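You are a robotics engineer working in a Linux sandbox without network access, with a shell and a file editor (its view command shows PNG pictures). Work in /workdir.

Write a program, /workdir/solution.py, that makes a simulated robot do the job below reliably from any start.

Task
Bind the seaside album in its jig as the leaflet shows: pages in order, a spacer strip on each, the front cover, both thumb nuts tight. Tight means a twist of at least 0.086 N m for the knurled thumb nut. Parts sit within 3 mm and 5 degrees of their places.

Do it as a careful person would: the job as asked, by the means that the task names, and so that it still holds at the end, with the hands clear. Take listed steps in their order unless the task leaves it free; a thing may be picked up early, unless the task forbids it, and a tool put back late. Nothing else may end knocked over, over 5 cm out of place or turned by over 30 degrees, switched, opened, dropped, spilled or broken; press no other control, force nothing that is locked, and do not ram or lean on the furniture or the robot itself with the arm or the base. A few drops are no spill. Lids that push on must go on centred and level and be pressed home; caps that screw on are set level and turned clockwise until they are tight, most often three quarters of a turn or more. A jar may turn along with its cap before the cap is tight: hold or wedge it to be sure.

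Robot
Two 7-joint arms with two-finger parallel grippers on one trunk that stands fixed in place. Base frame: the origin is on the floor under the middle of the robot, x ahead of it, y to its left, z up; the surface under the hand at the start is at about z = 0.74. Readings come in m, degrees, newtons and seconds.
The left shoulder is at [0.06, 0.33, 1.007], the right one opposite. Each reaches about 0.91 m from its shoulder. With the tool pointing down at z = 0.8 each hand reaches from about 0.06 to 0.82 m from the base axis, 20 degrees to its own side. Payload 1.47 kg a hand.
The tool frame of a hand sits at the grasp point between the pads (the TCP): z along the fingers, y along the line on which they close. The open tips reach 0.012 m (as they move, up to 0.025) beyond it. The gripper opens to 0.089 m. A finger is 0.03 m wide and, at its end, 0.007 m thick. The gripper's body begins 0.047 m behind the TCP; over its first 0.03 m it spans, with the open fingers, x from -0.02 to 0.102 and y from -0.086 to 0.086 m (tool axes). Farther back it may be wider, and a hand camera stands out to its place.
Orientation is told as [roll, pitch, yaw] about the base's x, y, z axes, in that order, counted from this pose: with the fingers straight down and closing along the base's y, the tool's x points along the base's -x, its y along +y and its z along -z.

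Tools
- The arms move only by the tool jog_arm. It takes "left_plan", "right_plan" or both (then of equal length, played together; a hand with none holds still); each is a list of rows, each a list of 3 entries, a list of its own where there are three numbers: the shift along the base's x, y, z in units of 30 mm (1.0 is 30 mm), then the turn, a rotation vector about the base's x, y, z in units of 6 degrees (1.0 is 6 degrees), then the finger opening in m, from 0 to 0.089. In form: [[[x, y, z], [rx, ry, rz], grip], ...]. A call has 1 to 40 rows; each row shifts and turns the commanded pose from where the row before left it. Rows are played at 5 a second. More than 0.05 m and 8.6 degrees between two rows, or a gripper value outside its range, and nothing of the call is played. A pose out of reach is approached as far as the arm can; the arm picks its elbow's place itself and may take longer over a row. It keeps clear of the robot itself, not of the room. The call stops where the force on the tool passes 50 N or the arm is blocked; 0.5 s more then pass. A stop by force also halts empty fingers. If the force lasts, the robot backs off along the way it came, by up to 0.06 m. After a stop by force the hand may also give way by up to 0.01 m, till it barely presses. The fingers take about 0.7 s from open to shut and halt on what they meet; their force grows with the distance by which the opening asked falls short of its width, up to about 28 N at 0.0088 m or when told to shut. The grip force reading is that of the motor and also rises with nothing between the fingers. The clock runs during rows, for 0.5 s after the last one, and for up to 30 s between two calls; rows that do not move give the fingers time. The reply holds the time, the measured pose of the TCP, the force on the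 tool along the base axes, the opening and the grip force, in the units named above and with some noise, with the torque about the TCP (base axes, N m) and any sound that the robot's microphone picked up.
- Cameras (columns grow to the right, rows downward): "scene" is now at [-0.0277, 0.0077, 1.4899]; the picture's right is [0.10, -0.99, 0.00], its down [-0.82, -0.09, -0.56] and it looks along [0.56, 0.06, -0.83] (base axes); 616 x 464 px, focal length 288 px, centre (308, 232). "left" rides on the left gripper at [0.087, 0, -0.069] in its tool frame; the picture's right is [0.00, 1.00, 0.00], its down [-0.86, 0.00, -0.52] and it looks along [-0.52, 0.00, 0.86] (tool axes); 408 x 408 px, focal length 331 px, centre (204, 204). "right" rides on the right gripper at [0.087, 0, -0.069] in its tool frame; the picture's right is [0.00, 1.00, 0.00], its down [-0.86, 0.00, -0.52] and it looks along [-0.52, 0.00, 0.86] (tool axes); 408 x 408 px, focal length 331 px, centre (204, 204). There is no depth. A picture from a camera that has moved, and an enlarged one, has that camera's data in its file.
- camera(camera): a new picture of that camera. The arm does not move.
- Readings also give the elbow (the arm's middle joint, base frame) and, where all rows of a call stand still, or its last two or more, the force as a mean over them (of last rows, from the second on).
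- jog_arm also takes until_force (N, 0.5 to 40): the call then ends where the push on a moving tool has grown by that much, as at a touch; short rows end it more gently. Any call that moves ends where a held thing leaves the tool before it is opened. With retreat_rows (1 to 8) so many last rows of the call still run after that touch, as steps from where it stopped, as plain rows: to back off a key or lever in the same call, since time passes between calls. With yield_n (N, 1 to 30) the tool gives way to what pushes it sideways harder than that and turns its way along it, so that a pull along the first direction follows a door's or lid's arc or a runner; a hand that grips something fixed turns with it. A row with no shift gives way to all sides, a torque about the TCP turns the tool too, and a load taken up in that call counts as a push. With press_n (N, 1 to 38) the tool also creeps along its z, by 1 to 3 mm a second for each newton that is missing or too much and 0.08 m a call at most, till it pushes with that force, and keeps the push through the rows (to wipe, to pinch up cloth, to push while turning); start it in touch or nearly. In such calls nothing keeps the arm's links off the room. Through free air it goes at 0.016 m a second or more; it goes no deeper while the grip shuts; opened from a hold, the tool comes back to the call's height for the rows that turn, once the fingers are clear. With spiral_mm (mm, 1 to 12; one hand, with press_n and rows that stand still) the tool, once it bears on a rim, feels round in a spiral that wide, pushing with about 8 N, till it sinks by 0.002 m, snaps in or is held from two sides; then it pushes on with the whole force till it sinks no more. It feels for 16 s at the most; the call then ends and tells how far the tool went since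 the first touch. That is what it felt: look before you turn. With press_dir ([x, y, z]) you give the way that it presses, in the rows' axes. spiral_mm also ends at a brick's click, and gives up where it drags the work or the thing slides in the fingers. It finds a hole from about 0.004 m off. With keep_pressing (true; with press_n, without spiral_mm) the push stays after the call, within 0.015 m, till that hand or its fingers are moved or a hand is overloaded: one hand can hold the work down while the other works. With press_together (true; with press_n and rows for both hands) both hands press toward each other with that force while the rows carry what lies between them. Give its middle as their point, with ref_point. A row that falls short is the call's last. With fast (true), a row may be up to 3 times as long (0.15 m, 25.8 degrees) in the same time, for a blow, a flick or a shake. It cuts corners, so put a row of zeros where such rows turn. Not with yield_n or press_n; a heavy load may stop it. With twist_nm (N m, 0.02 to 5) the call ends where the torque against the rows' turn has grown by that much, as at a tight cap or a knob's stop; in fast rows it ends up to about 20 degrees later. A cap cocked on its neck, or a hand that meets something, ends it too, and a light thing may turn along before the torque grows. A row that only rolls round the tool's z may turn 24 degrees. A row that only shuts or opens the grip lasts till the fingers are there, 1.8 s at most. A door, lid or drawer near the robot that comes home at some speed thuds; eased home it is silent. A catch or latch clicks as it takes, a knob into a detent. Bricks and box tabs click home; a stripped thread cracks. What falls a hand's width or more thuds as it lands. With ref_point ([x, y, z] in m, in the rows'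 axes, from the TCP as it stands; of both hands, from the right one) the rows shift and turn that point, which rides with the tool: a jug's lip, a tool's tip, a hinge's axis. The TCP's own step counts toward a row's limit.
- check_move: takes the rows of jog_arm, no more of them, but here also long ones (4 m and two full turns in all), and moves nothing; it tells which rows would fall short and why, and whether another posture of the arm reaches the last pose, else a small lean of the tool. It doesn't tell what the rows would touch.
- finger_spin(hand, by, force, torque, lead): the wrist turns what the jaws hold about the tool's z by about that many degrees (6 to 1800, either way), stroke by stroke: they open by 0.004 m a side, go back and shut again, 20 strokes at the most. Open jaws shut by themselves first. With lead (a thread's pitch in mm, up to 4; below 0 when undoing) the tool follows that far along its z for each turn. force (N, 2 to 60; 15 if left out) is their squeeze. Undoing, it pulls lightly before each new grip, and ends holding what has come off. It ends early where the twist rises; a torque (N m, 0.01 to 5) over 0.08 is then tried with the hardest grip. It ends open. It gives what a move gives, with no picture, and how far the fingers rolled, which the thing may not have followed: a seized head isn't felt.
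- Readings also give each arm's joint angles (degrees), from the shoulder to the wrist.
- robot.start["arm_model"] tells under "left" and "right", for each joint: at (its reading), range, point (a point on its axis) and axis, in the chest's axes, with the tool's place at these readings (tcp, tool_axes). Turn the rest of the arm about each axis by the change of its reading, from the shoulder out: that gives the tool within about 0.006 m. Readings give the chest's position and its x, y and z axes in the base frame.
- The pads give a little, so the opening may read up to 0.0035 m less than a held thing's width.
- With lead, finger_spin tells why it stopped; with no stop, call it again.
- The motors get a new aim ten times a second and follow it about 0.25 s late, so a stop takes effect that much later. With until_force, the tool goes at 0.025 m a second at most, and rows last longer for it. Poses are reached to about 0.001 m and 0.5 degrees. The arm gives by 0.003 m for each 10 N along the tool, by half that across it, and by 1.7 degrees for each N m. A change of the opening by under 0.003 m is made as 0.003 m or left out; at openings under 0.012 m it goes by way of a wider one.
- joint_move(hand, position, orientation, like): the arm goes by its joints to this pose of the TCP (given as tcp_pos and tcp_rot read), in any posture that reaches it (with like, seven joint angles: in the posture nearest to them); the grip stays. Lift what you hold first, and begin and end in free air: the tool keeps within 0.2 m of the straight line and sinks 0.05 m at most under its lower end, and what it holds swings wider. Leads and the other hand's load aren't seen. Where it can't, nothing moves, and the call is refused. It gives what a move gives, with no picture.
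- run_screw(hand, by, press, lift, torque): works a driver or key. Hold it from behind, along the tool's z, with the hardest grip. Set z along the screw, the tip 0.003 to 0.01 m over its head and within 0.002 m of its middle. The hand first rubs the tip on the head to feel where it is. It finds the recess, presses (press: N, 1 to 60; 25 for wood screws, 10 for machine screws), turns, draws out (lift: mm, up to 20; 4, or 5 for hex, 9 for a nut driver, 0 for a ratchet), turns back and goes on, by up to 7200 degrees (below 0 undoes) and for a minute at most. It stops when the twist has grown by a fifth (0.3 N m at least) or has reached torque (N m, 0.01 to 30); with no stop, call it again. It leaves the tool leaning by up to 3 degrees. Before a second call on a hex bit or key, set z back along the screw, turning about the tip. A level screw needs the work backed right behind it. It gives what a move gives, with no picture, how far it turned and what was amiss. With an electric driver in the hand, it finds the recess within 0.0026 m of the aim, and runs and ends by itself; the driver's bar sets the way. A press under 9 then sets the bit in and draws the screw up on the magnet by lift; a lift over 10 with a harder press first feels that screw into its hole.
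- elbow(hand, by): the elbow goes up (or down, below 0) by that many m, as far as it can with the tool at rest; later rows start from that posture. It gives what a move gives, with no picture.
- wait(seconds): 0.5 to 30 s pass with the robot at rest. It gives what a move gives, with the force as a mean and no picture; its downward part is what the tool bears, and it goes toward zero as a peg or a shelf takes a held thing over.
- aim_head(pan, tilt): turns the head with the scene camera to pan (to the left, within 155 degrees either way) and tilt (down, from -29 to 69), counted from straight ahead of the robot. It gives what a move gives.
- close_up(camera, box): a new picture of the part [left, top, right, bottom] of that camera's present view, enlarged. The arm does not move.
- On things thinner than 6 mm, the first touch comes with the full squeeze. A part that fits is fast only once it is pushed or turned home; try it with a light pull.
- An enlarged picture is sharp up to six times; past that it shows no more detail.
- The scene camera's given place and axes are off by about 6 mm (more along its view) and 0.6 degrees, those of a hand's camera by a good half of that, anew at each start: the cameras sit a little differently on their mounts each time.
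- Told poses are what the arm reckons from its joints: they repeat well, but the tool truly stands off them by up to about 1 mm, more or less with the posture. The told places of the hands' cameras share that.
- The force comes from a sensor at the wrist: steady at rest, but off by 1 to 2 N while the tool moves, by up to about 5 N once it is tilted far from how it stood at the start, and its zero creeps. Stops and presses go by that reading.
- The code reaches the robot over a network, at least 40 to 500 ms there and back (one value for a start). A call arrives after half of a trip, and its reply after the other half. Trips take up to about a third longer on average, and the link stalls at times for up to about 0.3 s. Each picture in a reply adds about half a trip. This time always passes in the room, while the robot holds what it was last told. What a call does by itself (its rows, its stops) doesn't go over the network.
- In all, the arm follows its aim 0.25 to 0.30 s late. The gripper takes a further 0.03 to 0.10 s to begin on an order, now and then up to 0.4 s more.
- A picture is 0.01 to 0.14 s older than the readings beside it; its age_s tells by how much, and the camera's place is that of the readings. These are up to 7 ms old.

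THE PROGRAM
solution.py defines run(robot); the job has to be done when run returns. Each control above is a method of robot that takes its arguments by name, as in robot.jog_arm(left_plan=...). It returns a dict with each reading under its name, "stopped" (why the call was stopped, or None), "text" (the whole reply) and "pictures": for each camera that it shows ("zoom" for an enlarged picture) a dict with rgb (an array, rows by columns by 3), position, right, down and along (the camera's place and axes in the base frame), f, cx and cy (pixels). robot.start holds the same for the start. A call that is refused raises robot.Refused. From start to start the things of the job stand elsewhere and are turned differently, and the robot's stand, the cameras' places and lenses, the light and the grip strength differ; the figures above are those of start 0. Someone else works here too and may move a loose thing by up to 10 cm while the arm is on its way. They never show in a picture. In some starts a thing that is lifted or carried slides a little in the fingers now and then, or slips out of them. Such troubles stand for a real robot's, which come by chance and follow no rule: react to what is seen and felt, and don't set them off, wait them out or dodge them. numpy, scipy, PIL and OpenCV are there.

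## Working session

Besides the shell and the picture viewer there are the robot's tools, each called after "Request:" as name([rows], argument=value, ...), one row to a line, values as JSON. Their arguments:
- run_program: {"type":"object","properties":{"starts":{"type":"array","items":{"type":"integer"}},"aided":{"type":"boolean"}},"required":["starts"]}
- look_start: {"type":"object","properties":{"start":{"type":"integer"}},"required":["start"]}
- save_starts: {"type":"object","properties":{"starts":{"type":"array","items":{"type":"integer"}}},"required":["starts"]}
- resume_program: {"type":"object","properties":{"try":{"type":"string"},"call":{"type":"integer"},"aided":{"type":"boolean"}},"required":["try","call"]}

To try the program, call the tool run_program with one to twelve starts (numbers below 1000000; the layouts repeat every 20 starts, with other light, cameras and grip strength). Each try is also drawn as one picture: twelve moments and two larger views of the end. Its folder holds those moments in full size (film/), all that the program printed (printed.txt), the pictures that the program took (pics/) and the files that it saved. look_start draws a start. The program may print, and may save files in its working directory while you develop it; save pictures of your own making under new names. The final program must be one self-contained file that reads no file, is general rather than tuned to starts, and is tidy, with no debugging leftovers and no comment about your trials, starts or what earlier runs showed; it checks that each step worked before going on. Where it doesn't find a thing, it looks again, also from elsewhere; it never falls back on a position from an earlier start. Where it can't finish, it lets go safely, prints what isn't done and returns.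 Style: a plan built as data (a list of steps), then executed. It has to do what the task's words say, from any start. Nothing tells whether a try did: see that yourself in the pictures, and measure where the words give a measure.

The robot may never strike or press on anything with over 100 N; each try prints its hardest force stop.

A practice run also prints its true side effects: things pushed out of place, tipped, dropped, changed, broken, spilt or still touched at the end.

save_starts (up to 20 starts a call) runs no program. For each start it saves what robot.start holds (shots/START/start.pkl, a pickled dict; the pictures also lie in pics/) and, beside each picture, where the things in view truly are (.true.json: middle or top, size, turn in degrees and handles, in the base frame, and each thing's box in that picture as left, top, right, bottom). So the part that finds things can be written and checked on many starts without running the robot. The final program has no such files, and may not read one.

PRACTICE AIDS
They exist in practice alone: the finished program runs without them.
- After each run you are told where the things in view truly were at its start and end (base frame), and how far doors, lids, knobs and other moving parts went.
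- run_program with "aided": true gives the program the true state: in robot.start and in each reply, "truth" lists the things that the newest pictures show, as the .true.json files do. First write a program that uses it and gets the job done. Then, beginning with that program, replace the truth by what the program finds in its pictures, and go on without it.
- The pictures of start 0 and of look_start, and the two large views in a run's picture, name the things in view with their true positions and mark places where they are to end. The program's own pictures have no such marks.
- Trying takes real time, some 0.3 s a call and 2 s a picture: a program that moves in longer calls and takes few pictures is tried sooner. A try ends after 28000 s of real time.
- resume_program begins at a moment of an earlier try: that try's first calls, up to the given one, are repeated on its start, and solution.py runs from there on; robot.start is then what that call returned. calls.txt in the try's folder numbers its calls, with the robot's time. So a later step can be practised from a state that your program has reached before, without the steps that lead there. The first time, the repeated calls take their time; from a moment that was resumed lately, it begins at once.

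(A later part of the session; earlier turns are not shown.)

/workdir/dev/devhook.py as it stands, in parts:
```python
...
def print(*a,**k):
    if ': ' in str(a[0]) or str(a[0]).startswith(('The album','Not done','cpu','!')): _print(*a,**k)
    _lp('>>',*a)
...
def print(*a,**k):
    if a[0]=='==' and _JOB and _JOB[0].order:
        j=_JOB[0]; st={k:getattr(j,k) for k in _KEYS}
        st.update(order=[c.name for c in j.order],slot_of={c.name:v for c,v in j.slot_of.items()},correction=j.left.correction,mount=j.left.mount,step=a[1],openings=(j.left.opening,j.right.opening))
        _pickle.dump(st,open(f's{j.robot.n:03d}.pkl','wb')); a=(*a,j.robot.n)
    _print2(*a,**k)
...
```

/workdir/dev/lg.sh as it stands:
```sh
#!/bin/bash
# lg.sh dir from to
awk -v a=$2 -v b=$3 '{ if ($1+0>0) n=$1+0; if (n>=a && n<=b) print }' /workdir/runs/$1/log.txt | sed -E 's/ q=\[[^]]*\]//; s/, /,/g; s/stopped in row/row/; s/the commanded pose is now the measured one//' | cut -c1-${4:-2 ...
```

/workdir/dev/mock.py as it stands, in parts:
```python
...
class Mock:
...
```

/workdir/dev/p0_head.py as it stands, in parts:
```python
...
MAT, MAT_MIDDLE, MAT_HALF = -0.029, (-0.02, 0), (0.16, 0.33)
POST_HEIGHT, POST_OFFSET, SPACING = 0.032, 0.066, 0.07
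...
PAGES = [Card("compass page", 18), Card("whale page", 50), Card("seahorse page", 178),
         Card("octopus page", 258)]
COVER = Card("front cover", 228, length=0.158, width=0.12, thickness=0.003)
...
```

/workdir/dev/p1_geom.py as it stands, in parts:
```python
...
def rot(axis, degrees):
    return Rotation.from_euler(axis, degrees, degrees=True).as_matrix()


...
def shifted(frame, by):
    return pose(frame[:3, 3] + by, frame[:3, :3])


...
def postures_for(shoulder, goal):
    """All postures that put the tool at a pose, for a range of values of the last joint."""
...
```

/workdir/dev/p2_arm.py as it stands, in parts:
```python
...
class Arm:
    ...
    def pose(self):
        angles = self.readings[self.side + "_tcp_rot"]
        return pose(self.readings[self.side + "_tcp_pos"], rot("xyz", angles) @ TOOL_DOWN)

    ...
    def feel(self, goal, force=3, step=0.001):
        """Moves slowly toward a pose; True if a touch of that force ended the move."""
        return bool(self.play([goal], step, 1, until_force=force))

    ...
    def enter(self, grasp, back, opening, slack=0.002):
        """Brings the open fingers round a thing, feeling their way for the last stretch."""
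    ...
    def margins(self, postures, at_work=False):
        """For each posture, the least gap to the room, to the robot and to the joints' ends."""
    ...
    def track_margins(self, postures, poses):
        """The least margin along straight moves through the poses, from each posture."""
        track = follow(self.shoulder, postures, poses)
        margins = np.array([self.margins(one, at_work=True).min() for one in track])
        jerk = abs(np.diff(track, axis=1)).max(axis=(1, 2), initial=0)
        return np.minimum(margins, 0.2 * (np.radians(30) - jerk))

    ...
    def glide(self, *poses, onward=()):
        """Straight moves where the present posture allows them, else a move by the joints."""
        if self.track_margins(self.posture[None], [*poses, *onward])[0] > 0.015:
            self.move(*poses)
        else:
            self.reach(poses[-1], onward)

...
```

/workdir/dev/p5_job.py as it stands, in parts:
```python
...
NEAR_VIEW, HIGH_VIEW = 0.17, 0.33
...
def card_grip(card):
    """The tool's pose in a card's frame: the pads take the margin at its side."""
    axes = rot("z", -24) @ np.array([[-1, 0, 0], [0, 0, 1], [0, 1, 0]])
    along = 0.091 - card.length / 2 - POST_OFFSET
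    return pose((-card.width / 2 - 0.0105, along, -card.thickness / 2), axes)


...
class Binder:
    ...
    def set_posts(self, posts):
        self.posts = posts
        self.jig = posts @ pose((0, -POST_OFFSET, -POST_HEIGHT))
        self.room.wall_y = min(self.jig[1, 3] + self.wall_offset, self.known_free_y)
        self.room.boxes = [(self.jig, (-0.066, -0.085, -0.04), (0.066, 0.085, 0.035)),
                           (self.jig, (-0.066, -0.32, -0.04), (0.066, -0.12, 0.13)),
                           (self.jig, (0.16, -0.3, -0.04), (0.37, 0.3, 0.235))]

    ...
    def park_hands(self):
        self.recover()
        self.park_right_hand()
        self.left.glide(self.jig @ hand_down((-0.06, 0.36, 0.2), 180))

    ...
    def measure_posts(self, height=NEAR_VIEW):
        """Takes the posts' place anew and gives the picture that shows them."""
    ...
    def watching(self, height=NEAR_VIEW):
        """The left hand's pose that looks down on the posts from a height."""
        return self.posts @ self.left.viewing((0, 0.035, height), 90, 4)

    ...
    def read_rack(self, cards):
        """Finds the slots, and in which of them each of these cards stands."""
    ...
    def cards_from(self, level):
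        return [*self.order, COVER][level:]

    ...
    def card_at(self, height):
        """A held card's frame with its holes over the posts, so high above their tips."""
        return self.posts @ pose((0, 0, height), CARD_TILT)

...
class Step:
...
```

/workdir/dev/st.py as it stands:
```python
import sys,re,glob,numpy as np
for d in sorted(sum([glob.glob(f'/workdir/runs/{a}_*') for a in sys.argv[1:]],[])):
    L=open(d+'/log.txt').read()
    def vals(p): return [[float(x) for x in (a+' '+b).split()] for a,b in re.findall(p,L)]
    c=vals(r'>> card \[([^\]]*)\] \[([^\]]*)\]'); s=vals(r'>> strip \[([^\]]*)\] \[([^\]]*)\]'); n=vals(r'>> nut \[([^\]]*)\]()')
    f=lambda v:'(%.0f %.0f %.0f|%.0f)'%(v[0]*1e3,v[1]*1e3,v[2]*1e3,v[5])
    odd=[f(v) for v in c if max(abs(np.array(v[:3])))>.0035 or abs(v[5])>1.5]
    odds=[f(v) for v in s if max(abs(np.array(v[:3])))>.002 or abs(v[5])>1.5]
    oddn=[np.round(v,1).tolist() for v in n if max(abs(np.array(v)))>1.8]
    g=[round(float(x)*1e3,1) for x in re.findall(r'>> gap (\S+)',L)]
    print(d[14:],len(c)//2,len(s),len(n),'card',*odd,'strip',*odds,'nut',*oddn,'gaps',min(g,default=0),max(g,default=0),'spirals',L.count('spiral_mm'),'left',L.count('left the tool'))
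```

Request:
run_program(starts=[3004,3007,3018,3015,4000,4001,4002,4003,4005,4009,4011,4013])

```text
start 3004: the program ran to its end; ended at 1022 s after 450 calls; force stops 0; side effects: none; picture: runs/036_start3004/film.png
truly, at the start (base frame, m): whale album page middle [0.4, -0.24, 0.825], turned 90.0 degrees; spacer strip middle [0.42, 0.12, 0.762], turned -90.0 degrees; seahorse album page middle [0.4, -0.152, 0.825], turned 90.0 degrees; spacer strip middle [0.42, 0.172, 0.762], turned -90.0 degrees; octopus album page middle [0.4, -0.284, 0.825], turned 90.0 degrees; spacer strip middle [0.42, 0.224, 0.762], turned -90.0 degrees; compass album page middle [0.4, -0.196, 0.825], turned 90.0 degrees; spacer strip middle [0.42, 0.276, 0.762], turned -90.0 degrees; album front cover middle [0.4, -0.331, 0.828], turned -3.0 degrees; knurled thumb nut middle [0.295, 0.14, 0.755], turned 90.0 degrees; knurled thumb nut middle [0.295, 0.22, 0.755], turned 90.0 degrees; album back cover middle [0.4, -0.02, 0.792], turned -90.0 degrees; album project board middle [0.38, -0.02, 0.76], turned -90.0 degrees; album leaflet middle [0.659, 0.016, 0.873], turned -92.0 degrees
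truly, at the end (base frame, m): whale album page middle [0.398, -0.021, 0.78], turned -91.0 degrees; spacer strip middle [0.399, 0.045, 0.781], turned -90.0 degrees; seahorse album page middle [0.399, -0.021, 0.785], turned -90.0 degrees; spacer strip middle [0.4, 0.045, 0.786], turned -90.0 degrees; octopus album page middle [0.399, -0.021, 0.79], turned -90.0 degrees; album front cover middle [0.4, -0.021, 0.799], turned -90.0 degrees; knurled thumb nut middle [0.435, 0.045, 0.807], turned 88.0 degrees; knurled thumb nut middle [0.365, 0.046, 0.807], turned 89.0 degrees; cotton cloth middle [0.548, 0.519, 0.759], its own corners [[0.62, 0.631, 0.755], [0.523, 0.595, 0.741], [0.414, 0.587, 0.741], [0.594, 0.413, 0.741]], 31% lying open; album back cover middle [0.4, -0.021, 0.792], turned -90.0 degrees; album project board middle [0.38, -0.02, 0.76], turned -90.0 degrees
! rubbing 0.0029999999999998916
! twist [ 0.   -0.01 -0.01  0.   -0.01] [0.   0.03 0.01 0.01 0.13 0.16] 0.141
! twist [0. 0. 0. 0. 0.] [ 0.    0.06  0.   -0.01  0.09  0.19] 0.14
The album is bound; its nuts bore twists of 0.140 and 0.141 N m.
cpu 18.1

start 3007: the program ran to its end; ended at 1115 s after 467 calls; force stops 0; side effects: none; picture: runs/036_start3007/film.png
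truly, at the start (base frame, m): whale album page middle [0.4, -0.19, 0.825], turned 90.0 degrees; spacer strip middle [0.42, 0.17, 0.762], turned -90.0 degrees; seahorse album page middle [0.4, -0.102, 0.825], turned 90.0 degrees; spacer strip middle [0.42, 0.222, 0.762], turned -90.0 degrees; octopus album page middle [0.4, -0.234, 0.825], turned 90.0 degrees; spacer strip middle [0.42, 0.274, 0.762], turned -90.0 degrees; compass album page middle [0.4, -0.146, 0.825], turned 90.0 degrees; spacer strip middle [0.42, 0.326, 0.762], turned -90.0 degrees; album front cover middle [0.4, -0.281, 0.828], turned -3.0 degrees; knurled thumb nut middle [0.295, 0.19, 0.755], turned 90.0 degrees; knurled thumb nut middle [0.294, 0.28, 0.755], turned 75.0 degrees; album back cover middle [0.4, 0.03, 0.792], turned -90.0 degrees; album project board middle [0.38, 0.03, 0.76], turned -90.0 degrees; album leaflet middle [0.658, 0.047, 0.873], turned -91.0 degrees
truly, at the end (base frame, m): spacer strip middle [0.399, 0.097, 0.781], turned -89.0 degrees; seahorse album page middle [0.398, 0.031, 0.785], turned -91.0 degrees; spacer strip middle [0.4, 0.098, 0.786], turned -90.0 degrees; octopus album page middle [0.399, 0.031, 0.79], turned -90.0 degrees; album front cover middle [0.4, 0.031, 0.799], turned -89.0 degrees; knurled thumb nut middle [0.435, 0.097, 0.807], turned 104.0 degrees; knurled thumb nut middle [0.365, 0.097, 0.807], turned 62.0 degrees; cotton cloth middle [0.548, 0.569, 0.759], its own corners [[0.619, 0.681, 0.755], [0.523, 0.645, 0.741], [0.414, 0.637, 0.741], [0.594, 0.463, 0.741]], 31% lying open; album back cover middle [0.399, 0.031, 0.792], turned -90.0 degrees; album project board middle [0.38, 0.03, 0.76], turned -90.0 degrees
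! rubbing 0.01750000000000007
! twist [0.01 0.01 0.02 0.01 0.01] [0.   0.12 0.18] 0.148
! twist [0.01 0.01 0.01 0.01 0.01] [0.   0.16 0.19] 0.175
The album is bound; its nuts bore twists of 0.175 and 0.148 N m.
cpu 19.3

start 3018: the program ran to its end; ended at 1024 s after 466 calls; force stops 0; side effects: none; picture: runs/036_start3018/film.png
truly, at the start (base frame, m): whale album page middle [0.5, -0.29, 0.825], turned 90.0 degrees; spacer strip middle [0.52, 0.07, 0.762], turned -90.0 degrees; seahorse album page middle [0.5, -0.202, 0.825], turned 90.0 degrees; spacer strip middle [0.52, 0.122, 0.762], turned -90.0 degrees; octopus album page middle [0.5, -0.334, 0.825], turned 90.0 degrees; spacer strip middle [0.52, 0.174, 0.762], turned -90.0 degrees; compass album page middle [0.5, -0.246, 0.825], turned 90.0 degrees; spacer strip middle [0.52, 0.226, 0.762], turned -90.0 degrees; album front cover middle [0.5, -0.381, 0.828], turned -3.0 degrees; knurled thumb nut middle [0.395, 0.09, 0.755], turned 90.0 degrees; knurled thumb nut middle [0.395, 0.17, 0.755], turned 90.0 degrees; album back cover middle [0.5, -0.07, 0.792], turned -90.0 degrees; album project board middle [0.48, -0.07, 0.76], turned -90.0 degrees; album leaflet middle [0.756, -0.081, 0.873], turned -91.0 degrees
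truly, at the end (base frame, m): whale album page middle [0.499, -0.07, 0.78], turned -91.0 degrees; spacer strip middle [0.5, -0.003, 0.781], turned -90.0 degrees; seahorse album page middle [0.5, -0.069, 0.785], turned -90.0 degrees; spacer strip middle [0.5, -0.004, 0.786], turned -89.0 degrees; octopus album page middle [0.501, -0.069, 0.79], turned -90.0 degrees; spacer strip middle [0.501, -0.003, 0.791], turned -90.0 degrees; album front cover middle [0.5, -0.07, 0.799], turned -90.0 degrees; knurled thumb nut middle [0.535, -0.004, 0.807], turned 84.0 degrees; knurled thumb nut middle [0.465, -0.004, 0.807], turned 83.0 degrees; cotton cloth middle [0.648, 0.469, 0.759], its own corners [[0.719, 0.581, 0.755], [0.623, 0.545, 0.741], [0.514, 0.537, 0.741], [0.694, 0.363, 0.741]], 31% lying open; album back cover middle [0.5, -0.07, 0.792], turned -90.0 degrees; album project board middle [0.48, -0.07, 0.76], turned -90.0 degrees
whale page: it has slid in the fingers; gripping it anew
! twist [0.01 0.   0.01 0.01 0.  ] [ 0.    0.02 -0.01  0.05  0.09  0.14  0.16] 0.154
! twist [0. 0. 0. 0. 0.] [0.   0.09 0.04 0.01 0.   0.13 0.18] 0.155
The album is bound; its nuts bore twists of 0.155 and 0.154 N m.
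cpu 16.9

start 3015: the program ran to its end; ended at 1067 s after 451 calls; force stops 0; side effects: none; picture: runs/036_start3015/film.png
truly, at the start (base frame, m): whale album page middle [0.65, -0.19, 0.825], turned 90.0 degrees; spacer strip middle [0.67, 0.17, 0.762], turned -90.0 degrees; seahorse album page middle [0.65, -0.102, 0.825], turned 90.0 degrees; spacer strip middle [0.67, 0.222, 0.762], turned -90.0 degrees; octopus album page middle [0.65, -0.234, 0.825], turned 90.0 degrees; spacer strip middle [0.67, 0.274, 0.762], turned -90.0 degrees; compass album page middle [0.65, -0.146, 0.825], turned 90.0 degrees; spacer strip middle [0.67, 0.326, 0.762], turned -90.0 degrees; album front cover middle [0.65, -0.279, 0.828], turned 90.0 degrees; knurled thumb nut middle [0.559, 0.175, 0.755], turned -104.0 degrees; knurled thumb nut middle [0.545, 0.27, 0.755], turned 90.0 degrees; album back cover middle [0.65, 0.03, 0.792], turned -90.0 degrees; album project board middle [0.63, 0.03, 0.76], turned -90.0 degrees
truly, at the end (base frame, m): whale album page middle [0.649, 0.029, 0.78], turned -90.0 degrees; spacer strip middle [0.651, 0.095, 0.781], turned -90.0 degrees; seahorse album page middle [0.65, 0.029, 0.785], turned -90.0 degrees; spacer strip middle [0.649, 0.095, 0.786], turned -90.0 degrees; octopus album page middle [0.651, 0.029, 0.79], turned -90.0 degrees; album front cover middle [0.649, 0.03, 0.799], turned -90.0 degrees; knurled thumb nut middle [0.615, 0.096, 0.807], turned 82.0 degrees; cotton cloth middle [0.798, 0.569, 0.759], its own corners [[0.87, 0.681, 0.755], [0.773, 0.645, 0.741], [0.664, 0.637, 0.741], [0.844, 0.463, 0.741]], 31% lying open; album back cover middle [0.65, 0.03, 0.792], turned -90.0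 degrees; album project board middle [0.63, 0.03, 0.76], turned -90.0 degrees
! rubbing 0.0030999999999999917
! twist [-0.03 -0.03 -0.03 -0.03 -0.03] [0.   0.18 0.2 ] 0.19
! twist [-0.03 -0.03 -0.03 -0.03 -0.03] [0.   0.14 0.08 0.05 0.04 0.11 0.15] 0.13
The album is bound; its nuts bore twists of 0.130 and 0.190 N m.
cpu 16.9

start 4000: the program ran to its end; ended at 1041 s after 463 calls; force stops 0; side effects: none; picture: runs/036_start4000/film.png
truly, at the start (base frame, m): whale album page middle [0.45, -0.14, 0.825], turned 90.0 degrees; spacer strip middle [0.47, 0.22, 0.762], turned -90.0 degrees; seahorse album page middle [0.45, -0.052, 0.825], turned 90.0 degrees; spacer strip middle [0.47, 0.272, 0.762], turned -90.0 degrees; octopus album page middle [0.45, -0.184, 0.825], turned 90.0 degrees; spacer strip middle [0.47, 0.324, 0.762], turned -90.0 degrees; compass album page middle [0.45, -0.096, 0.825], turned 90.0 degrees; spacer strip middle [0.47, 0.376, 0.762], turned -90.0 degrees; album front cover middle [0.45, -0.231, 0.828], turned -3.0 degrees; knurled thumb nut middle [0.345, 0.24, 0.755], turned 90.0 degrees; album back cover middle [0.45, 0.08, 0.792], turned -90.0 degrees; album project board middle [0.43, 0.08, 0.76], turned -90.0 degrees; album leaflet middle [0.711, 0.062, 0.873], turned -92.0 degrees
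truly, at the end (base frame, m): spacer strip middle [0.45, 0.145, 0.781], turned -89.0 degrees; seahorse album page middle [0.449, 0.079, 0.785], turned -90.0 degrees; spacer strip middle [0.45, 0.146, 0.786], turned -90.0 degrees; octopus album page middle [0.45, 0.079, 0.79], turned -90.0 degrees; album front cover middle [0.45, 0.08, 0.799], turned -90.0 degrees; knurled thumb nut middle [0.485, 0.145, 0.807], turned 88.0 degrees; knurled thumb nut middle [0.415, 0.145, 0.807], turned 83.0 degrees; cotton cloth middle [0.598, 0.619, 0.759], its own corners [[0.669, 0.731, 0.755], [0.573, 0.695, 0.741], [0.464, 0.687, 0.741], [0.644, 0.513, 0.741]], 31% lying open; album back cover middle [0.45, 0.079, 0.792], turned -90.0 degrees; album project board middle [0.43, 0.08, 0.76], turned -90.0 degrees
! rubbing 0.018299999999999983
! rubbing 0.0030999999999999917
! twist [-0.01 -0.01 -0.01 -0.01 -0.01] [0.   0.08 0.04 0.04 0.13 0.17] 0.15
! twist [0. 0. 0. 0. 0.] [0.   0.1  0.04 0.05 0.08 0.17 0.17] 0.17
The album is bound; its nuts bore twists of 0.170 and 0.150 N m.
cpu 18.7

start 4001: the program ran to its end; ended at 1028 s after 451 calls; force stops 0; side effects: none; picture: runs/036_start4001/film.png
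truly, at the start (base frame, m): whale album page middle [0.4, -0.24, 0.825], turned 90.0 degrees; spacer strip middle [0.42, 0.12, 0.762], turned -90.0 degrees; seahorse album page middle [0.4, -0.152, 0.825], turned 90.0 degrees; spacer strip middle [0.42, 0.172, 0.762], turned -90.0 degrees; octopus album page middle [0.4, -0.284, 0.825], turned 90.0 degrees; spacer strip middle [0.42, 0.224, 0.762], turned -90.0 degrees; compass album page middle [0.4, -0.196, 0.825], turned 90.0 degrees; spacer strip middle [0.42, 0.276, 0.762], turned -90.0 degrees; album front cover middle [0.4, -0.331, 0.828], turned -3.0 degrees; knurled thumb nut middle [0.295, 0.14, 0.755], turned 90.0 degrees; knurled thumb nut middle [0.295, 0.22, 0.755], turned 90.0 degrees; album back cover middle [0.4, -0.02, 0.792], turned -90.0 degrees; album project board middle [0.38, -0.02, 0.76], turned -90.0 degrees; album leaflet middle [0.655, -0.036, 0.873], turned -89.0 degrees
truly, at the end (base frame, m): whale album page middle [0.398, -0.019, 0.78], turned -91.0 degrees; spacer strip middle [0.4, 0.047, 0.781], turned -90.0 degrees; seahorse album page middle [0.399, -0.02, 0.785], turned -90.0 degrees; spacer strip middle [0.4, 0.047, 0.786], turned -90.0 degrees; octopus album page middle [0.4, -0.019, 0.79], turned -90.0 degrees; spacer strip middle [0.4, 0.047, 0.791], turned -90.0 degrees; album front cover middle [0.4, -0.02, 0.799], turned -90.0 degrees; knurled thumb nut middle [0.435, 0.047, 0.807], turned 83.0 degrees; knurled thumb nut middle [0.365, 0.047, 0.807], turned 83.0 degrees; cotton cloth middle [0.548, 0.519, 0.759], its own corners [[0.62, 0.631, 0.755], [0.523, 0.595, 0.741], [0.414, 0.587, 0.741], [0.594, 0.413, 0.741]], 31% lying open; album back cover middle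 [0.4, -0.019, 0.792], turned -90.0 degrees; album project board middle [0.38, -0.02, 0.76], turned -90.0 degrees
! rubbing 0.0027000000000000357
! twist [0.01 0.02 0.02 0.02 0.02] [0.   0.05 0.03 0.02 0.03 0.15 0.18] 0.167
! twist [0.02 0.01 0.02 0.02 0.02] [ 0.    0.11  0.06  0.02 -0.01  0.12  0.17] 0.147
The album is bound; its nuts bore twists of 0.147 and 0.167 N m.
cpu 17.8

start 4002: the program ran to its end; ended at 993 s after 447 calls; force stops 0; side effects: none; picture: runs/036_start4002/film.png
truly, at the start (base frame, m): whale album page middle [0.5, -0.24, 0.825], turned 90.0 degrees; spacer strip middle [0.52, 0.12, 0.762], turned -90.0 degrees; seahorse album page middle [0.5, -0.152, 0.825], turned 90.0 degrees; spacer strip middle [0.52, 0.172, 0.762], turned -90.0 degrees; octopus album page middle [0.5, -0.284, 0.825], turned 90.0 degrees; spacer strip middle [0.52, 0.224, 0.762], turned -90.0 degrees; compass album page middle [0.5, -0.196, 0.825], turned 90.0 degrees; spacer strip middle [0.52, 0.276, 0.762], turned -90.0 degrees; album front cover middle [0.5, -0.329, 0.828], turned 90.0 degrees; knurled thumb nut middle [0.381, 0.148, 0.755], turned -85.0 degrees; knurled thumb nut middle [0.395, 0.231, 0.755], turned -111.0 degrees; album back cover middle [0.5, -0.02, 0.792], turned -90.0 degrees; album project board middle [0.48, -0.02, 0.76], turned -90.0 degrees; album leaflet middle [0.762, 0.016, 0.873], turned -89.0 degrees
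truly, at the end (base frame, m): whale album page middle [0.498, -0.019, 0.78], turned -91.0 degrees; spacer strip middle [0.499, 0.046, 0.781], turned -91.0 degrees; seahorse album page middle [0.498, -0.02, 0.785], turned -91.0 degrees; spacer strip middle [0.501, 0.047, 0.786], turned -90.0 degrees; album front cover middle [0.5, -0.02, 0.799], turned -90.0 degrees; knurled thumb nut middle [0.535, 0.046, 0.807], turned -87.0 degrees; knurled thumb nut middle [0.465, 0.047, 0.807], turned -118.0 degrees; cotton cloth middle [0.648, 0.519, 0.759], its own corners [[0.72, 0.631, 0.755], [0.623, 0.595, 0.741], [0.514, 0.587, 0.741], [0.694, 0.413, 0.741]], 31% lying open; album back cover middle [0.5, -0.02, 0.792], turned -90.0 degrees; album project board middle [0.48, -0.02, 0.76], turned -90.0 degrees
! twist [-0.03 -0.03 -0.03 -0.04 -0.04] [0.   0.   0.05 0.12 0.17] 0.149
! twist [-0.03 -0.02 -0.02 -0.02 -0.03] [0.   0.13 0.18] 0.159
The album is bound; its nuts bore twists of 0.159 and 0.149 N m.
cpu 17.5

start 4003: the program ran to its end; ended at 685 s after 383 calls; force stops 0; side effects: none; picture: runs/036_start4003/film.png
truly, at the start (base frame, m): whale album page middle [0.4, -0.24, 0.825], turned 90.0 degrees; spacer strip middle [0.42, 0.12, 0.762], turned -90.0 degrees; seahorse album page middle [0.4, -0.152, 0.825], turned 90.0 degrees; spacer strip middle [0.42, 0.172, 0.762], turned -90.0 degrees; octopus album page middle [0.4, -0.284, 0.825], turned 90.0 degrees; spacer strip middle [0.42, 0.224, 0.762], turned -90.0 degrees; compass album page middle [0.4, -0.196, 0.825], turned 90.0 degrees; spacer strip middle [0.42, 0.276, 0.762], turned -90.0 degrees; album front cover middle [0.4, -0.331, 0.828], turned -3.0 degrees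; knurled thumb nut middle [0.295, 0.14, 0.755], turned 90.0 degrees; knurled thumb nut middle [0.295, 0.22, 0.755], turned 90.0 degrees; album back cover middle [0.4, -0.02, 0.792], turned -90.0 degrees; album project board middle [0.38, -0.02, 0.76], turned -90.0 degrees; album leaflet middle [0.664, -0.019, 0.873], turned -91.0 degrees
truly, at the end (base frame, m): whale album page middle [0.399, -0.019, 0.78], turned -91.0 degrees; spacer strip middle [0.4, 0.047, 0.781], turned -91.0 degrees; seahorse album page middle [0.401, -0.02, 0.785], turned -90.0 degrees; spacer strip middle [0.401, 0.047, 0.786], turned -90.0 degrees; octopus album page middle [0.401, -0.02, 0.79], turned -90.0 degrees; spacer strip middle [0.401, 0.047, 0.791], turned -90.0 degrees; compass album page middle [0.401, -0.02, 0.794], turned -90.0 degrees; spacer strip middle [0.401, 0.047, 0.796], turned -90.0 degrees; album front cover middle [0.379, -0.254, 0.77], turned -89.0 degrees; knurled thumb nut middle [0.295, 0.14, 0.755], turned 90.0 degrees; knurled thumb nut middle [0.295, 0.22, 0.755], turned 90.0 degrees; cotton cloth middle [0.548, 0.519, 0.759], its own corners [[0.62, 0.631, 0.755], [0.523, 0.595, 0.741], [0.414, 0.587, 0.741], [0.594, 0.413, 0.741]], 31% lying open; album back cover middle [0.401, -0.02, 0.792], turned -90.0 degrees; album project board middle [0.38, -0.02, 0.76], turned -90.0 degrees
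compass page: it has slid in the fingers; gripping it anew
front cover: it has slid in the fingers; gripping it anew
the front cover: the part has left the fingers
the front cover: the rack's slots do not show
the front cover: the rack's slots do not show
the front cover: the rack's slots do not show
the front cover: the rack's slots do not show
the front cover: the rack's slots do not show
Not done: the front cover, seating the front cover, screwing on the far nut, screwing on the near nut, tightening the far nut, tightening the near nut, taking the hands away
cpu 20.6

start 4005: the program ran to its end; ended at 1111 s after 458 calls; force stops 0; side effects: none; picture: runs/036_start4005/film.png
truly, at the start (base frame, m): whale album page middle [0.4, -0.24, 0.825], turned 90.0 degrees; spacer strip middle [0.42, 0.12, 0.762], turned -90.0 degrees; seahorse album page middle [0.4, -0.152, 0.825], turned 90.0 degrees; spacer strip middle [0.42, 0.172, 0.762], turned -90.0 degrees; octopus album page middle [0.4, -0.284, 0.825], turned 90.0 degrees; spacer strip middle [0.42, 0.224, 0.762], turned -90.0 degrees; compass album page middle [0.4, -0.196, 0.825], turned 90.0 degrees; spacer strip middle [0.42, 0.276, 0.762], turned -90.0 degrees; album front cover middle [0.4, -0.331, 0.828], turned -3.0 degrees; knurled thumb nut middle [0.295, 0.14, 0.755], turned 90.0 degrees; knurled thumb nut middle [0.294, 0.212, 0.755], turned -166.0 degrees; album back cover middle [0.4, -0.02, 0.792], turned -90.0 degrees; album leaflet middle [0.659, -0.06, 0.873], turned -88.0 degrees; album project board middle [0.38, -0.02, 0.76], turned -90.0 degrees
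truly, at the end (base frame, m): whale album page middle [0.398, -0.019, 0.78], turned -91.0 degrees; spacer strip middle [0.4, 0.047, 0.781], turned -90.0 degrees; seahorse album page middle [0.4, -0.02, 0.785], turned -90.0 degrees; octopus album page middle [0.4, -0.019, 0.79], turned -90.0 degrees; album front cover middle [0.4, -0.02, 0.799], turned -90.0 degrees; knurled thumb nut middle [0.435, 0.047, 0.807], turned 88.0 degrees; knurled thumb nut middle [0.365, 0.047, 0.807], turned -171.0 degrees; cotton cloth middle [0.548, 0.519, 0.759], its own corners [[0.619, 0.631, 0.755], [0.523, 0.595, 0.741], [0.414, 0.587, 0.741], [0.594, 0.413, 0.741]], 31% lying open; album back cover middle [0.4, -0.019, 0.792], turned -90.0 degrees; album project board middle [0.38, -0.02, 0.76], turned -90.0 degrees
! rubbing 0.0026000000000000467
! twist [-0.01 -0.02 -0.02 -0.01 -0.02] [0.   0.01 0.02 0.09 0.13 0.17] 0.146
! twist [-0.01 -0.01 -0.01 -0.01 -0.01] [ 0.   -0.01  0.12  0.15] 0.135
The album is bound; its nuts bore twists of 0.135 and 0.146 N m.
cpu 17.5

start 4009: the program ran to its end; ended at 1061 s after 457 calls; force stops 0; side effects: none; picture: runs/036_start4009/film.png
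truly, at the start (base frame, m): whale album page middle [0.4, -0.19, 0.825], turned 90.0 degrees; spacer strip middle [0.42, 0.17, 0.762], turned -90.0 degrees; seahorse album page middle [0.4, -0.102, 0.825], turned 90.0 degrees; spacer strip middle [0.42, 0.222, 0.762], turned -90.0 degrees; octopus album page middle [0.4, -0.234, 0.825], turned 90.0 degrees; spacer strip middle [0.42, 0.274, 0.762], turned -90.0 degrees; compass album page middle [0.4, -0.146, 0.825], turned 90.0 degrees; spacer strip middle [0.42, 0.326, 0.762], turned -90.0 degrees; album front cover middle [0.4, -0.281, 0.828], turned -3.0 degrees; knurled thumb nut middle [0.295, 0.19, 0.755], turned 90.0 degrees; knurled thumb nut middle [0.288, 0.28, 0.755], turned 108.0 degrees; album back cover middle [0.4, 0.03, 0.792], turned -90.0 degrees; album leaflet middle [0.659, 0.078, 0.873], turned -89.0 degrees; album project board middle [0.38, 0.03, 0.76], turned -90.0 degrees
truly, at the end (base frame, m): whale album page middle [0.4, 0.03, 0.78], turned -91.0 degrees; spacer strip middle [0.399, 0.096, 0.781], turned -91.0 degrees; seahorse album page middle [0.399, 0.03, 0.785], turned -90.0 degrees; spacer strip middle [0.399, 0.097, 0.786], turned -90.0 degrees; octopus album page middle [0.4, 0.03, 0.79], turned -91.0 degrees; album front cover middle [0.4, 0.031, 0.799], turned -90.0 degrees; knurled thumb nut middle [0.435, 0.096, 0.807], turned 88.0 degrees; knurled thumb nut middle [0.365, 0.097, 0.807], turned 104.0 degrees; cotton cloth middle [0.548, 0.569, 0.759], its own corners [[0.619, 0.681, 0.755], [0.523, 0.645, 0.741], [0.414, 0.637, 0.741], [0.594, 0.463, 0.741]], 31% lying open; album back cover middle [0.4, 0.031, 0.792], turned -90.0 degrees; album project board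 middle [0.38, 0.03, 0.76], turned -90.0 degrees
! rubbing 0.01860000000000006
! rubbing 0.0039000000000000146
! twist [0.03 0.04 0.04 0.04 0.03] [0.   0.04 0.02 0.03 0.11 0.15] 0.134
! twist [0.03 0.03 0.03 0.03 0.03] [0.   0.13 0.19] 0.16
The album is bound; its nuts bore twists of 0.160 and 0.134 N m.
cpu 18.8

start 4011: the program ran to its end; ended at 1109 s after 464 calls; force stops 0; side effects: none; picture: runs/036_start4011/film.png
truly, at the start (base frame, m): whale album page middle [0.55, -0.09, 0.825], turned 90.0 degrees; spacer strip middle [0.57, 0.27, 0.762], turned -90.0 degrees; seahorse album page middle [0.55, -0.002, 0.825], turned 90.0 degrees; spacer strip middle [0.57, 0.322, 0.762], turned -90.0 degrees; octopus album page middle [0.55, -0.134, 0.825], turned 90.0 degrees; spacer strip middle [0.57, 0.374, 0.762], turned -90.0 degrees; compass album page middle [0.55, -0.046, 0.825], turned 90.0 degrees; spacer strip middle [0.57, 0.426, 0.762], turned -90.0 degrees; album front cover middle [0.55, -0.179, 0.828], turned 90.0 degrees; knurled thumb nut middle [0.429, 0.297, 0.755], turned 91.0 degrees; knurled thumb nut middle [0.445, 0.37, 0.755], turned 90.0 degrees; album back cover middle [0.55, 0.13, 0.792], turned -90.0 degrees; album project board middle [0.53, 0.13, 0.76], turned -90.0 degrees
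truly, at the end (base frame, m): whale album page middle [0.551, 0.131, 0.78], turned -90.0 degrees; spacer strip middle [0.551, 0.196, 0.781], turned -90.0 degrees; seahorse album page middle [0.551, 0.13, 0.785], turned -90.0 degrees; spacer strip middle [0.55, 0.197, 0.786], turned -90.0 degrees; octopus album page middle [0.549, 0.131, 0.79], turned -90.0 degrees; album front cover middle [0.55, 0.131, 0.799], turned -90.0 degrees; knurled thumb nut middle [0.585, 0.196, 0.807], turned 85.0 degrees; knurled thumb nut middle [0.515, 0.197, 0.807], turned 80.0 degrees; cotton cloth middle [0.698, 0.669, 0.759], its own corners [[0.769, 0.781, 0.755], [0.673, 0.745, 0.741], [0.564, 0.737, 0.741], [0.744, 0.563, 0.741]], 31% lying open; album back cover middle [0.55, 0.13, 0.792], turned -90.0 degrees; album project board middle [0.53, 0.13, 0.76], turned -90.0 degrees
! rubbing 0.01770000000000005
! rubbing 0.0031999999999999806
! twist [0.   0.   0.   0.01 0.  ] [ 0.   -0.   -0.   -0.01  0.1   0.12  0.18] 0.148
! twist [0.   0.   0.   0.01 0.  ] [ 0.    0.05  0.05 -0.    0.01  0.07  0.17  0.19] 0.178
The album is bound; its nuts bore twists of 0.178 and 0.148 N m.
cpu 17.5

start 4013: the program ran to its end; ended at 1064 s after 461 calls; force stops 0; side effects: none; picture: runs/036_start4013/film.png
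truly, at the start (base frame, m): whale album page middle [0.4, -0.14, 0.825], turned 90.0 degrees; spacer strip middle [0.42, 0.22, 0.762], turned -90.0 degrees; seahorse album page middle [0.4, -0.052, 0.825], turned 90.0 degrees; spacer strip middle [0.42, 0.272, 0.762], turned -90.0 degrees; octopus album page middle [0.4, -0.184, 0.825], turned 90.0 degrees; spacer strip middle [0.42, 0.324, 0.762], turned -90.0 degrees; compass album page middle [0.4, -0.096, 0.825], turned 90.0 degrees; spacer strip middle [0.42, 0.376, 0.762], turned -90.0 degrees; album front cover middle [0.4, -0.231, 0.828], turned -3.0 degrees; knurled thumb nut middle [0.295, 0.24, 0.755], turned 90.0 degrees; knurled thumb nut middle [0.292, 0.337, 0.755], turned 10.0 degrees; album back cover middle [0.4, 0.08, 0.792], turned -90.0 degrees; album project board middle [0.38, 0.08, 0.76], turned -90.0 degrees; album leaflet middle [0.661, 0.067, 0.873], turned -91.0 degrees
truly, at the end (base frame, m): whale album page middle [0.398, 0.081, 0.78], turned -91.0 degrees; spacer strip middle [0.4, 0.147, 0.781], turned -89.0 degrees; seahorse album page middle [0.4, 0.081, 0.785], turned -91.0 degrees; spacer strip middle [0.4, 0.147, 0.786], turned -90.0 degrees; octopus album page middle [0.401, 0.081, 0.79], turned -90.0 degrees; album front cover middle [0.4, 0.081, 0.799], turned -90.0 degrees; knurled thumb nut middle [0.435, 0.147, 0.807], turned 88.0 degrees; knurled thumb nut middle [0.365, 0.147, 0.807], turned 0.0 degrees; cotton cloth middle [0.548, 0.619, 0.759], its own corners [[0.619, 0.731, 0.755], [0.523, 0.695, 0.741], [0.414, 0.687, 0.741], [0.594, 0.513, 0.741]], 31% lying open; album back cover middle [0.4, 0.081, 0.792], turned -90.0 degrees; album project board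 middle [0.38, 0.08, 0.76], turned -90.0 degrees
! rubbing 0.006999999999999895
! rubbing 0.0028999999999999027
! twist [0. 0. 0. 0. 0.] [ 0.    0.05  0.01 -0.05  0.13  0.13] 0.13
! twist [0.01 0.01 0.01 0.01 0.01] [0.   0.   0.   0.1  0.15 0.19] 0.17
The album is bound; its nuts bore twists of 0.170 and 0.130 N m.
cpu 19.0
```

```bash
cd /workdir/dev; cp ../solution.py old/solution_dev036.py; python st.py 036; n=$(grep -n "== the front cover" /workdir/runs/036_start4003/log.txt | head -1 | awk '{print $NF}'); ./lg.sh 036_start4003 $((n+5)) $((n+20)) 175 | grep -v '^>> \(cards\|slots\)'
```

```text
036_start3004 10 4 2 card (1 2 -1|3) (5 -2 -1|-1) strip (2 -1 -0|-0) nut gaps -0.8 0.1 spirals 2 left 0
036_start3007 12 4 2 card (-2 6 -3|5) (-3 6 -1|5) (2 9 -5|-1) (-4 6 -1|4) strip (3 2 0|-0) nut gaps -1.4 -0.5 spirals 3 left 0
036_start3015 10 4 2 card (0 1 -1|2) (-3 5 -1|4) (0 6 -3|3) strip nut gaps -1.1 0.2 spirals 1 left 0
036_start3018 11 4 2 card (2 14 -4|-0) (2 2 -1|2) strip nut gaps -0.8 0.1 spirals 0 left 0
036_start4000 11 4 2 card (0 0 -1|3) (2 1 -1|2) strip nut gaps -0.7 0.1 spirals 5 left 0
036_start4001 10 4 2 card (-1 5 -1|4) (-2 5 -1|3) (-2 6 -2|4) strip nut gaps -1.1 -0.4 spirals 1 left 0
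036_start4002 11 4 2 card (-3 6 -1|4) strip nut gaps -1.0 0.1 spirals 0 left 0
036_start4003 10 4 0 card (1 3 1|2) (-6 50 -16|10) (-3 45 -10|10) strip nut gaps -0.6 0.1 spirals 4 left 1
036_start4005 10 4 2 card strip nut gaps -1.0 -0.5 spirals 2 left 0
036_start4009 10 4 2 card (4 1 0|0) strip nut gaps -0.2 0.4 spirals 6 left 0
036_start4011 10 4 2 card (4 -0 1|1) (5 -1 1|-0) strip nut gaps -0.8 0.2 spirals 4 left 0
036_start4013 10 4 2 card strip nut gaps -1.0 0.0 spirals 5 left 0
327 jog_a r t=595.3 p=[0.3097,-0.3325,0.8521] r=[0.3,-23.6,-0.5] F=[0.1,-1.3,0.0] T=[0.18,0.01,0.06] w=0.018 g=0.0   
328 jog_a r t=598.9 p=[0.3265,-0.3326,0.8161] r=[0.3,-23.6,-0.5] F=[0.0,-1.1,0.0] T=[0.17,0.01,0.06] w=0.018 g=0.1 {'until_force': 3.5}  
329 jog_a r t=600.2 p=[0.3265,-0.3325,0.8162] r=[0.3,-23.6,-0.5] F=[0.1,-1.0,0.2] T=[0.22,0.02,0.09] w=0.0032 g=22.7   
330 jog_a r t=601.9 p=[0.3267,-0.3326,0.831] r=[0.3,-23.6,-0.5] F=[0.1,-1.0,-0.6] T=[0.16,0.04,0.07] w=0.0032 g=22.9 {'until_force': 15}  
331 jog_a r t=605.0 p=[0.3266,-0.3329,1.0866] r=[0.5,-23.1,-0.9] F=[0.3,-1.3,-0.5] T=[0.19,0.07,0.07] w=0.0028 g=23.1   
332 jog_a r t=608.6 p=[0.3282,-0.02,0.984] r=[78.2,-4.8,-23.2] F=[0.1,-1.3,-0.3] T=[0.02,0.1,0.03] w=0.0028 g=23.0   
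333 close_up left [97,21,318,242]
334 close_up left [49,13,367,331]
>> card [-0.0027  0.0454 -0.0095] [0.0528 2.2043 9.7633] to posts [-0.0036  0.0323  0.1536] [-12.6584   1.4743  10.4992]
>> front cover: it has slid in the fingers; gripping it anew
335 jog_a r t=612.8 p=[0.3271,-0.2569,1.0626] r=[20.9,-22.0,-8.4] F=[0.6,-0.6,-0.1] T=[0.1,0.09,0.04] w=0.0 g=20.9  STOP row 14 (right hand): the held thing left the tool;  
>> the front cover: the part has left the fingers
336 jog_a r t=614.1 p=[0.3271,-0.2568,1.0623] r=[20.9,-22.0,-8.4] F=[0.1,-1.2,0.2] T=[0.16,0.05,0.06] w=0.018 g=0.1   
337 jog_a r t=615.2 p=[0.3271,-0.2568,1.0623] r=[20.9,-22.0,-8.4] F=[0.2,-1.2,0.1] T=[0.18,0.05,0.08] w=0.018 g=0.1   
338 jog_a l t=617.3 p=[0.4005,0.1136,0.8731] r=[0.1,35.2,89.8] F=[-0.2,-0.7,-0.4] T=[0.06,-0.02,0.02] w=0.0876 g=0.1   
339 close_up left [114,68,298,252]
>> posts [ 0.4237 -0.3276  0.4925 -0.2928]
>> top [145.4108 117.7661  82.7163] [161.1272 102.5368  71.1463] 0.2408346 (array(20.9315,dtype=float32),array(0.5584,dtype=float32))
>> == the front cover 339
340 joint r t=619.9 p=[0.3482,-0.4798,1.0481] r=[0.0,-24.2,-0.4] F=[0.0,-1.3,0.0] T=[0.19,0.0,0.08] w=0.018 g=0.1 dq=0   
341 joint l t=623.0 p=[0.2915,-0.2055,1.0292] r=[6.4,11.8,117.0] F=[-0.3,-0.3,-0.5] T=[0.04,-0.04,0.01] w=0.0876 g=0.0 dq=5   
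342 joint l t=625.8 p=[0.2933,-0.2489,0.9633] r=[-0.1,30.9,179.9] F=[-1.1,-0.2,0.4] T=[0.02,-0.1,0.01] w=0.0876 g=0.1 dq=2   
```

```bash
cd /workdir/dev; cat > t9.py <<'EOF'
exec(open('t6.py').read().split('for i in (13')[0])
import sys
def grip(card,tilt,out):
    axes = rot("z", -tilt) @ np.array([[-1, 0, 0], [0, 0, 1], [0, 1, 0]])
    return pose((-card.width / 2 - out, 0.091 - card.length / 2 - POST_OFFSET, -card.thickness / 2), axes)
for tilt,out in ((24,.003),(28,.0),(32,-.003)):
  print(tilt,out)
  for J in [(.4,y) for y in (-.02,.03,.08)]+[(.45,.08),(.55,.13),(.65,.03)]:
    m=Mock(S,13); b=Binder(m); b.wall_offset=-.64; b.known_free_y=0; b.set_posts(pose((J[0],J[1]+.066,.81))); L,R=b.left,b.right
    b.park_hands(); L.glide(b.watching()); L.glide(b.watching(.33)); row=[]
    for k in range(5):
        card=COVER if k==4 else PAGES[0]; hold=grip(card,tilt,out); standing = pose((0, card.thickness / 2, card.length / 2 - POST_OFFSET), rot("x", -90))
        grasp=b.jig@pose((0,-.134-.044*k,MAT))@standing@hold
        before, lifted = grasp @ pose((0, 0, -0.04)), shifted(grasp, (0, 0, .27))
        carry = [b.card_at(.16) @ pose((0, -.015, 0)) @ hold, b.card_at(0.016) @ hold]
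        end=b.card_at(-.008) @ hold; onward=[before, grasp, lifted, *carry, end,shifted(end,(-.033,-.016,0))]; goal=shifted(before, (0, 0, 0.1))
        P=postures_for(R.shoulder,goal); Q=P[R.margins(P,True)>.005]; tm=R.track_margins(Q,onward); row.append(f'{(tm>.005).sum():3d} {tm.max():.3f}')
    print(J,' | '.join(row))
EOF
python t9.py; grep -n "== page 1" /workdir/runs/036_start4003/log.txt; ./lg.sh 036_start4003 28 42 120 | grep "jog_a r"
cat > e11.py <<'EOF'

def make_plan(job):
    def go():
        right=job.right; card=job.order[0]
        job.read_rack(job.cards_from(0)); job.measure_posts(HIGH_VIEW)
        hold=card_grip(card)
        standing = job.slots[job.slot_of[card]] @ pose((0, card.thickness / 2, card.length / 2 - POST_OFFSET), rot("x", -90))
        g=standing@hold
        right.glide(shifted(g@pose((0,0,-.04)),(0,0,.1)),onward=[g])
        right.enter(g,.04,.018)
        for d in (0,2,4,6,8,10,12):
            t=right.feel(shifted(g,(d/1000,.001,0)),2); F=right.readings['right_wrist_force']; right.grip(0)
            print('! d',d,t,right.pose[:3,3],right.width,F,right.readings['right_wrist_force']); right.grip(.018)
    return [Step('x',go,lambda:True)]
EOF
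ls /workdir/runs/036_start4003/s0*.pkl | head -4
```

```text
24 0.003
(0.4, -0.02)  30 0.029 |  37 0.029 |  22 0.029 |  14 0.029 |  16 0.030
(0.4, 0.03)  18 0.029 |  21 0.029 |  24 0.029 |  28 0.029 |  27 0.026
(0.4, 0.08)  14 0.029 |   8 0.029 |  15 0.029 |  19 0.029 |  16 0.017
(0.45, 0.08)  12 0.029 |  39 0.029 |  38 0.029 |  28 0.029 |  26 0.023
(0.55, 0.13)   5 0.015 |   5 0.016 |  24 0.015 |  23 0.022 |  32 0.032
(0.65, 0.03)  28 0.029 |  39 0.029 |  38 0.029 |  48 0.029 |  48 0.032
28 0.0
(0.4, -0.02)  29 0.038 |  41 0.038 |  36 0.029 |  22 0.012 |  24 0.017
(0.4, 0.03)  10 0.038 |  15 0.038 |  20 0.038 |  23 0.032 |  16 0.013
(0.4, 0.08)   0 -0.003 |   2 0.018 |   4 0.020 |   5 0.026 |   2 0.009
(0.45, 0.08)  28 0.033 |  29 0.038 |  25 0.038 |  34 0.038 |  28 0.028
(0.55, 0.13)   8 0.027 |  10 0.025 |  22 0.024 |  38 0.022 |  55 0.027
(0.65, 0.03)  41 0.037 |  46 0.038 |  57 0.038 |  52 0.038 |  56 0.041
32 -0.003
(0.4, -0.02)  29 0.046 |  19 0.038 |   5 0.008 |   0 0.004 |   2 0.009
(0.4, 0.03)   2 0.029 |   4 0.028 |   5 0.026 |   5 0.011 |   0 -0.006
(0.4, 0.08)   0 0.005 |   2 0.005 |   4 0.005 |   4 0.005 |   4 0.007
(0.45, 0.08)   5 0.023 |   2 0.014 |   9 0.023 |   6 0.021 |  10 0.020
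(0.55, 0.13)  26 0.041 |   7 0.038 |  14 0.034 |  23 0.031 |  45 0.032
(0.65, 0.03)  52 0.041 |  52 0.046 |  58 0.046 |  85 0.046 |  79 0.049
32:>> == page 1 24
36 jog_a r t=60.2 p=[0.3131,-0.2438,0.9462] r=[-0.2,-23.9,-0.2] F=[0.4,-0.6,-0.2] T=[0.09,0.03,0.04] w=0.0176 g=0.0   
37 jog_a r t=61.9 p=[0.3127,-0.2431,0.847] r=[0.1,-23.9,0.1] F=[0.4,-1.1,-0.3] T=[0.15,0.04,0.06] w=0.0176 g=0.0   
38 jog_a r t=65.6 p=[0.33,-0.2432,0.8104] r=[0.2,-23.9,0.0] F=[0.4,-0.9,-0.2] T=[0.12,0.05,0.05] w=0.0176 g=0.1 {'until_
39 jog_a r t=67.0 p=[0.3299,-0.2435,0.8104] r=[0.0,-23.9,0.1] F=[0.5,-2.1,0.4] T=[0.04,0.06,0.03] w=0.002 g=22.2   
40 jog_a r t=68.7 p=[0.3297,-0.2436,0.8259] r=[0.0,-23.9,0.0] F=[0.7,-2.3,-0.6] T=[0.03,0.05,0.02] w=0.002 g=22.3 {'unti
41 jog_a r t=71.8 p=[0.3296,-0.2434,1.0798] r=[0.2,-23.8,0.1] F=[0.0,-0.8,-1.0] T=[0.1,0.01,0.04] w=0.002 g=22.2   
42 jog_a r t=74.7 p=[0.3306,-0.0185,0.9834] r=[78.4,-5.1,-23.6] F=[0.5,-0.6,-0.4] T=[0.03,0.1,0.04] w=0.002 g=22.6   
/workdir/runs/036_start4003/s005.pkl
/workdir/runs/036_start4003/s014.pkl
/workdir/runs/036_start4003/s024.pkl
/workdir/runs/036_start4003/s058.pkl
```

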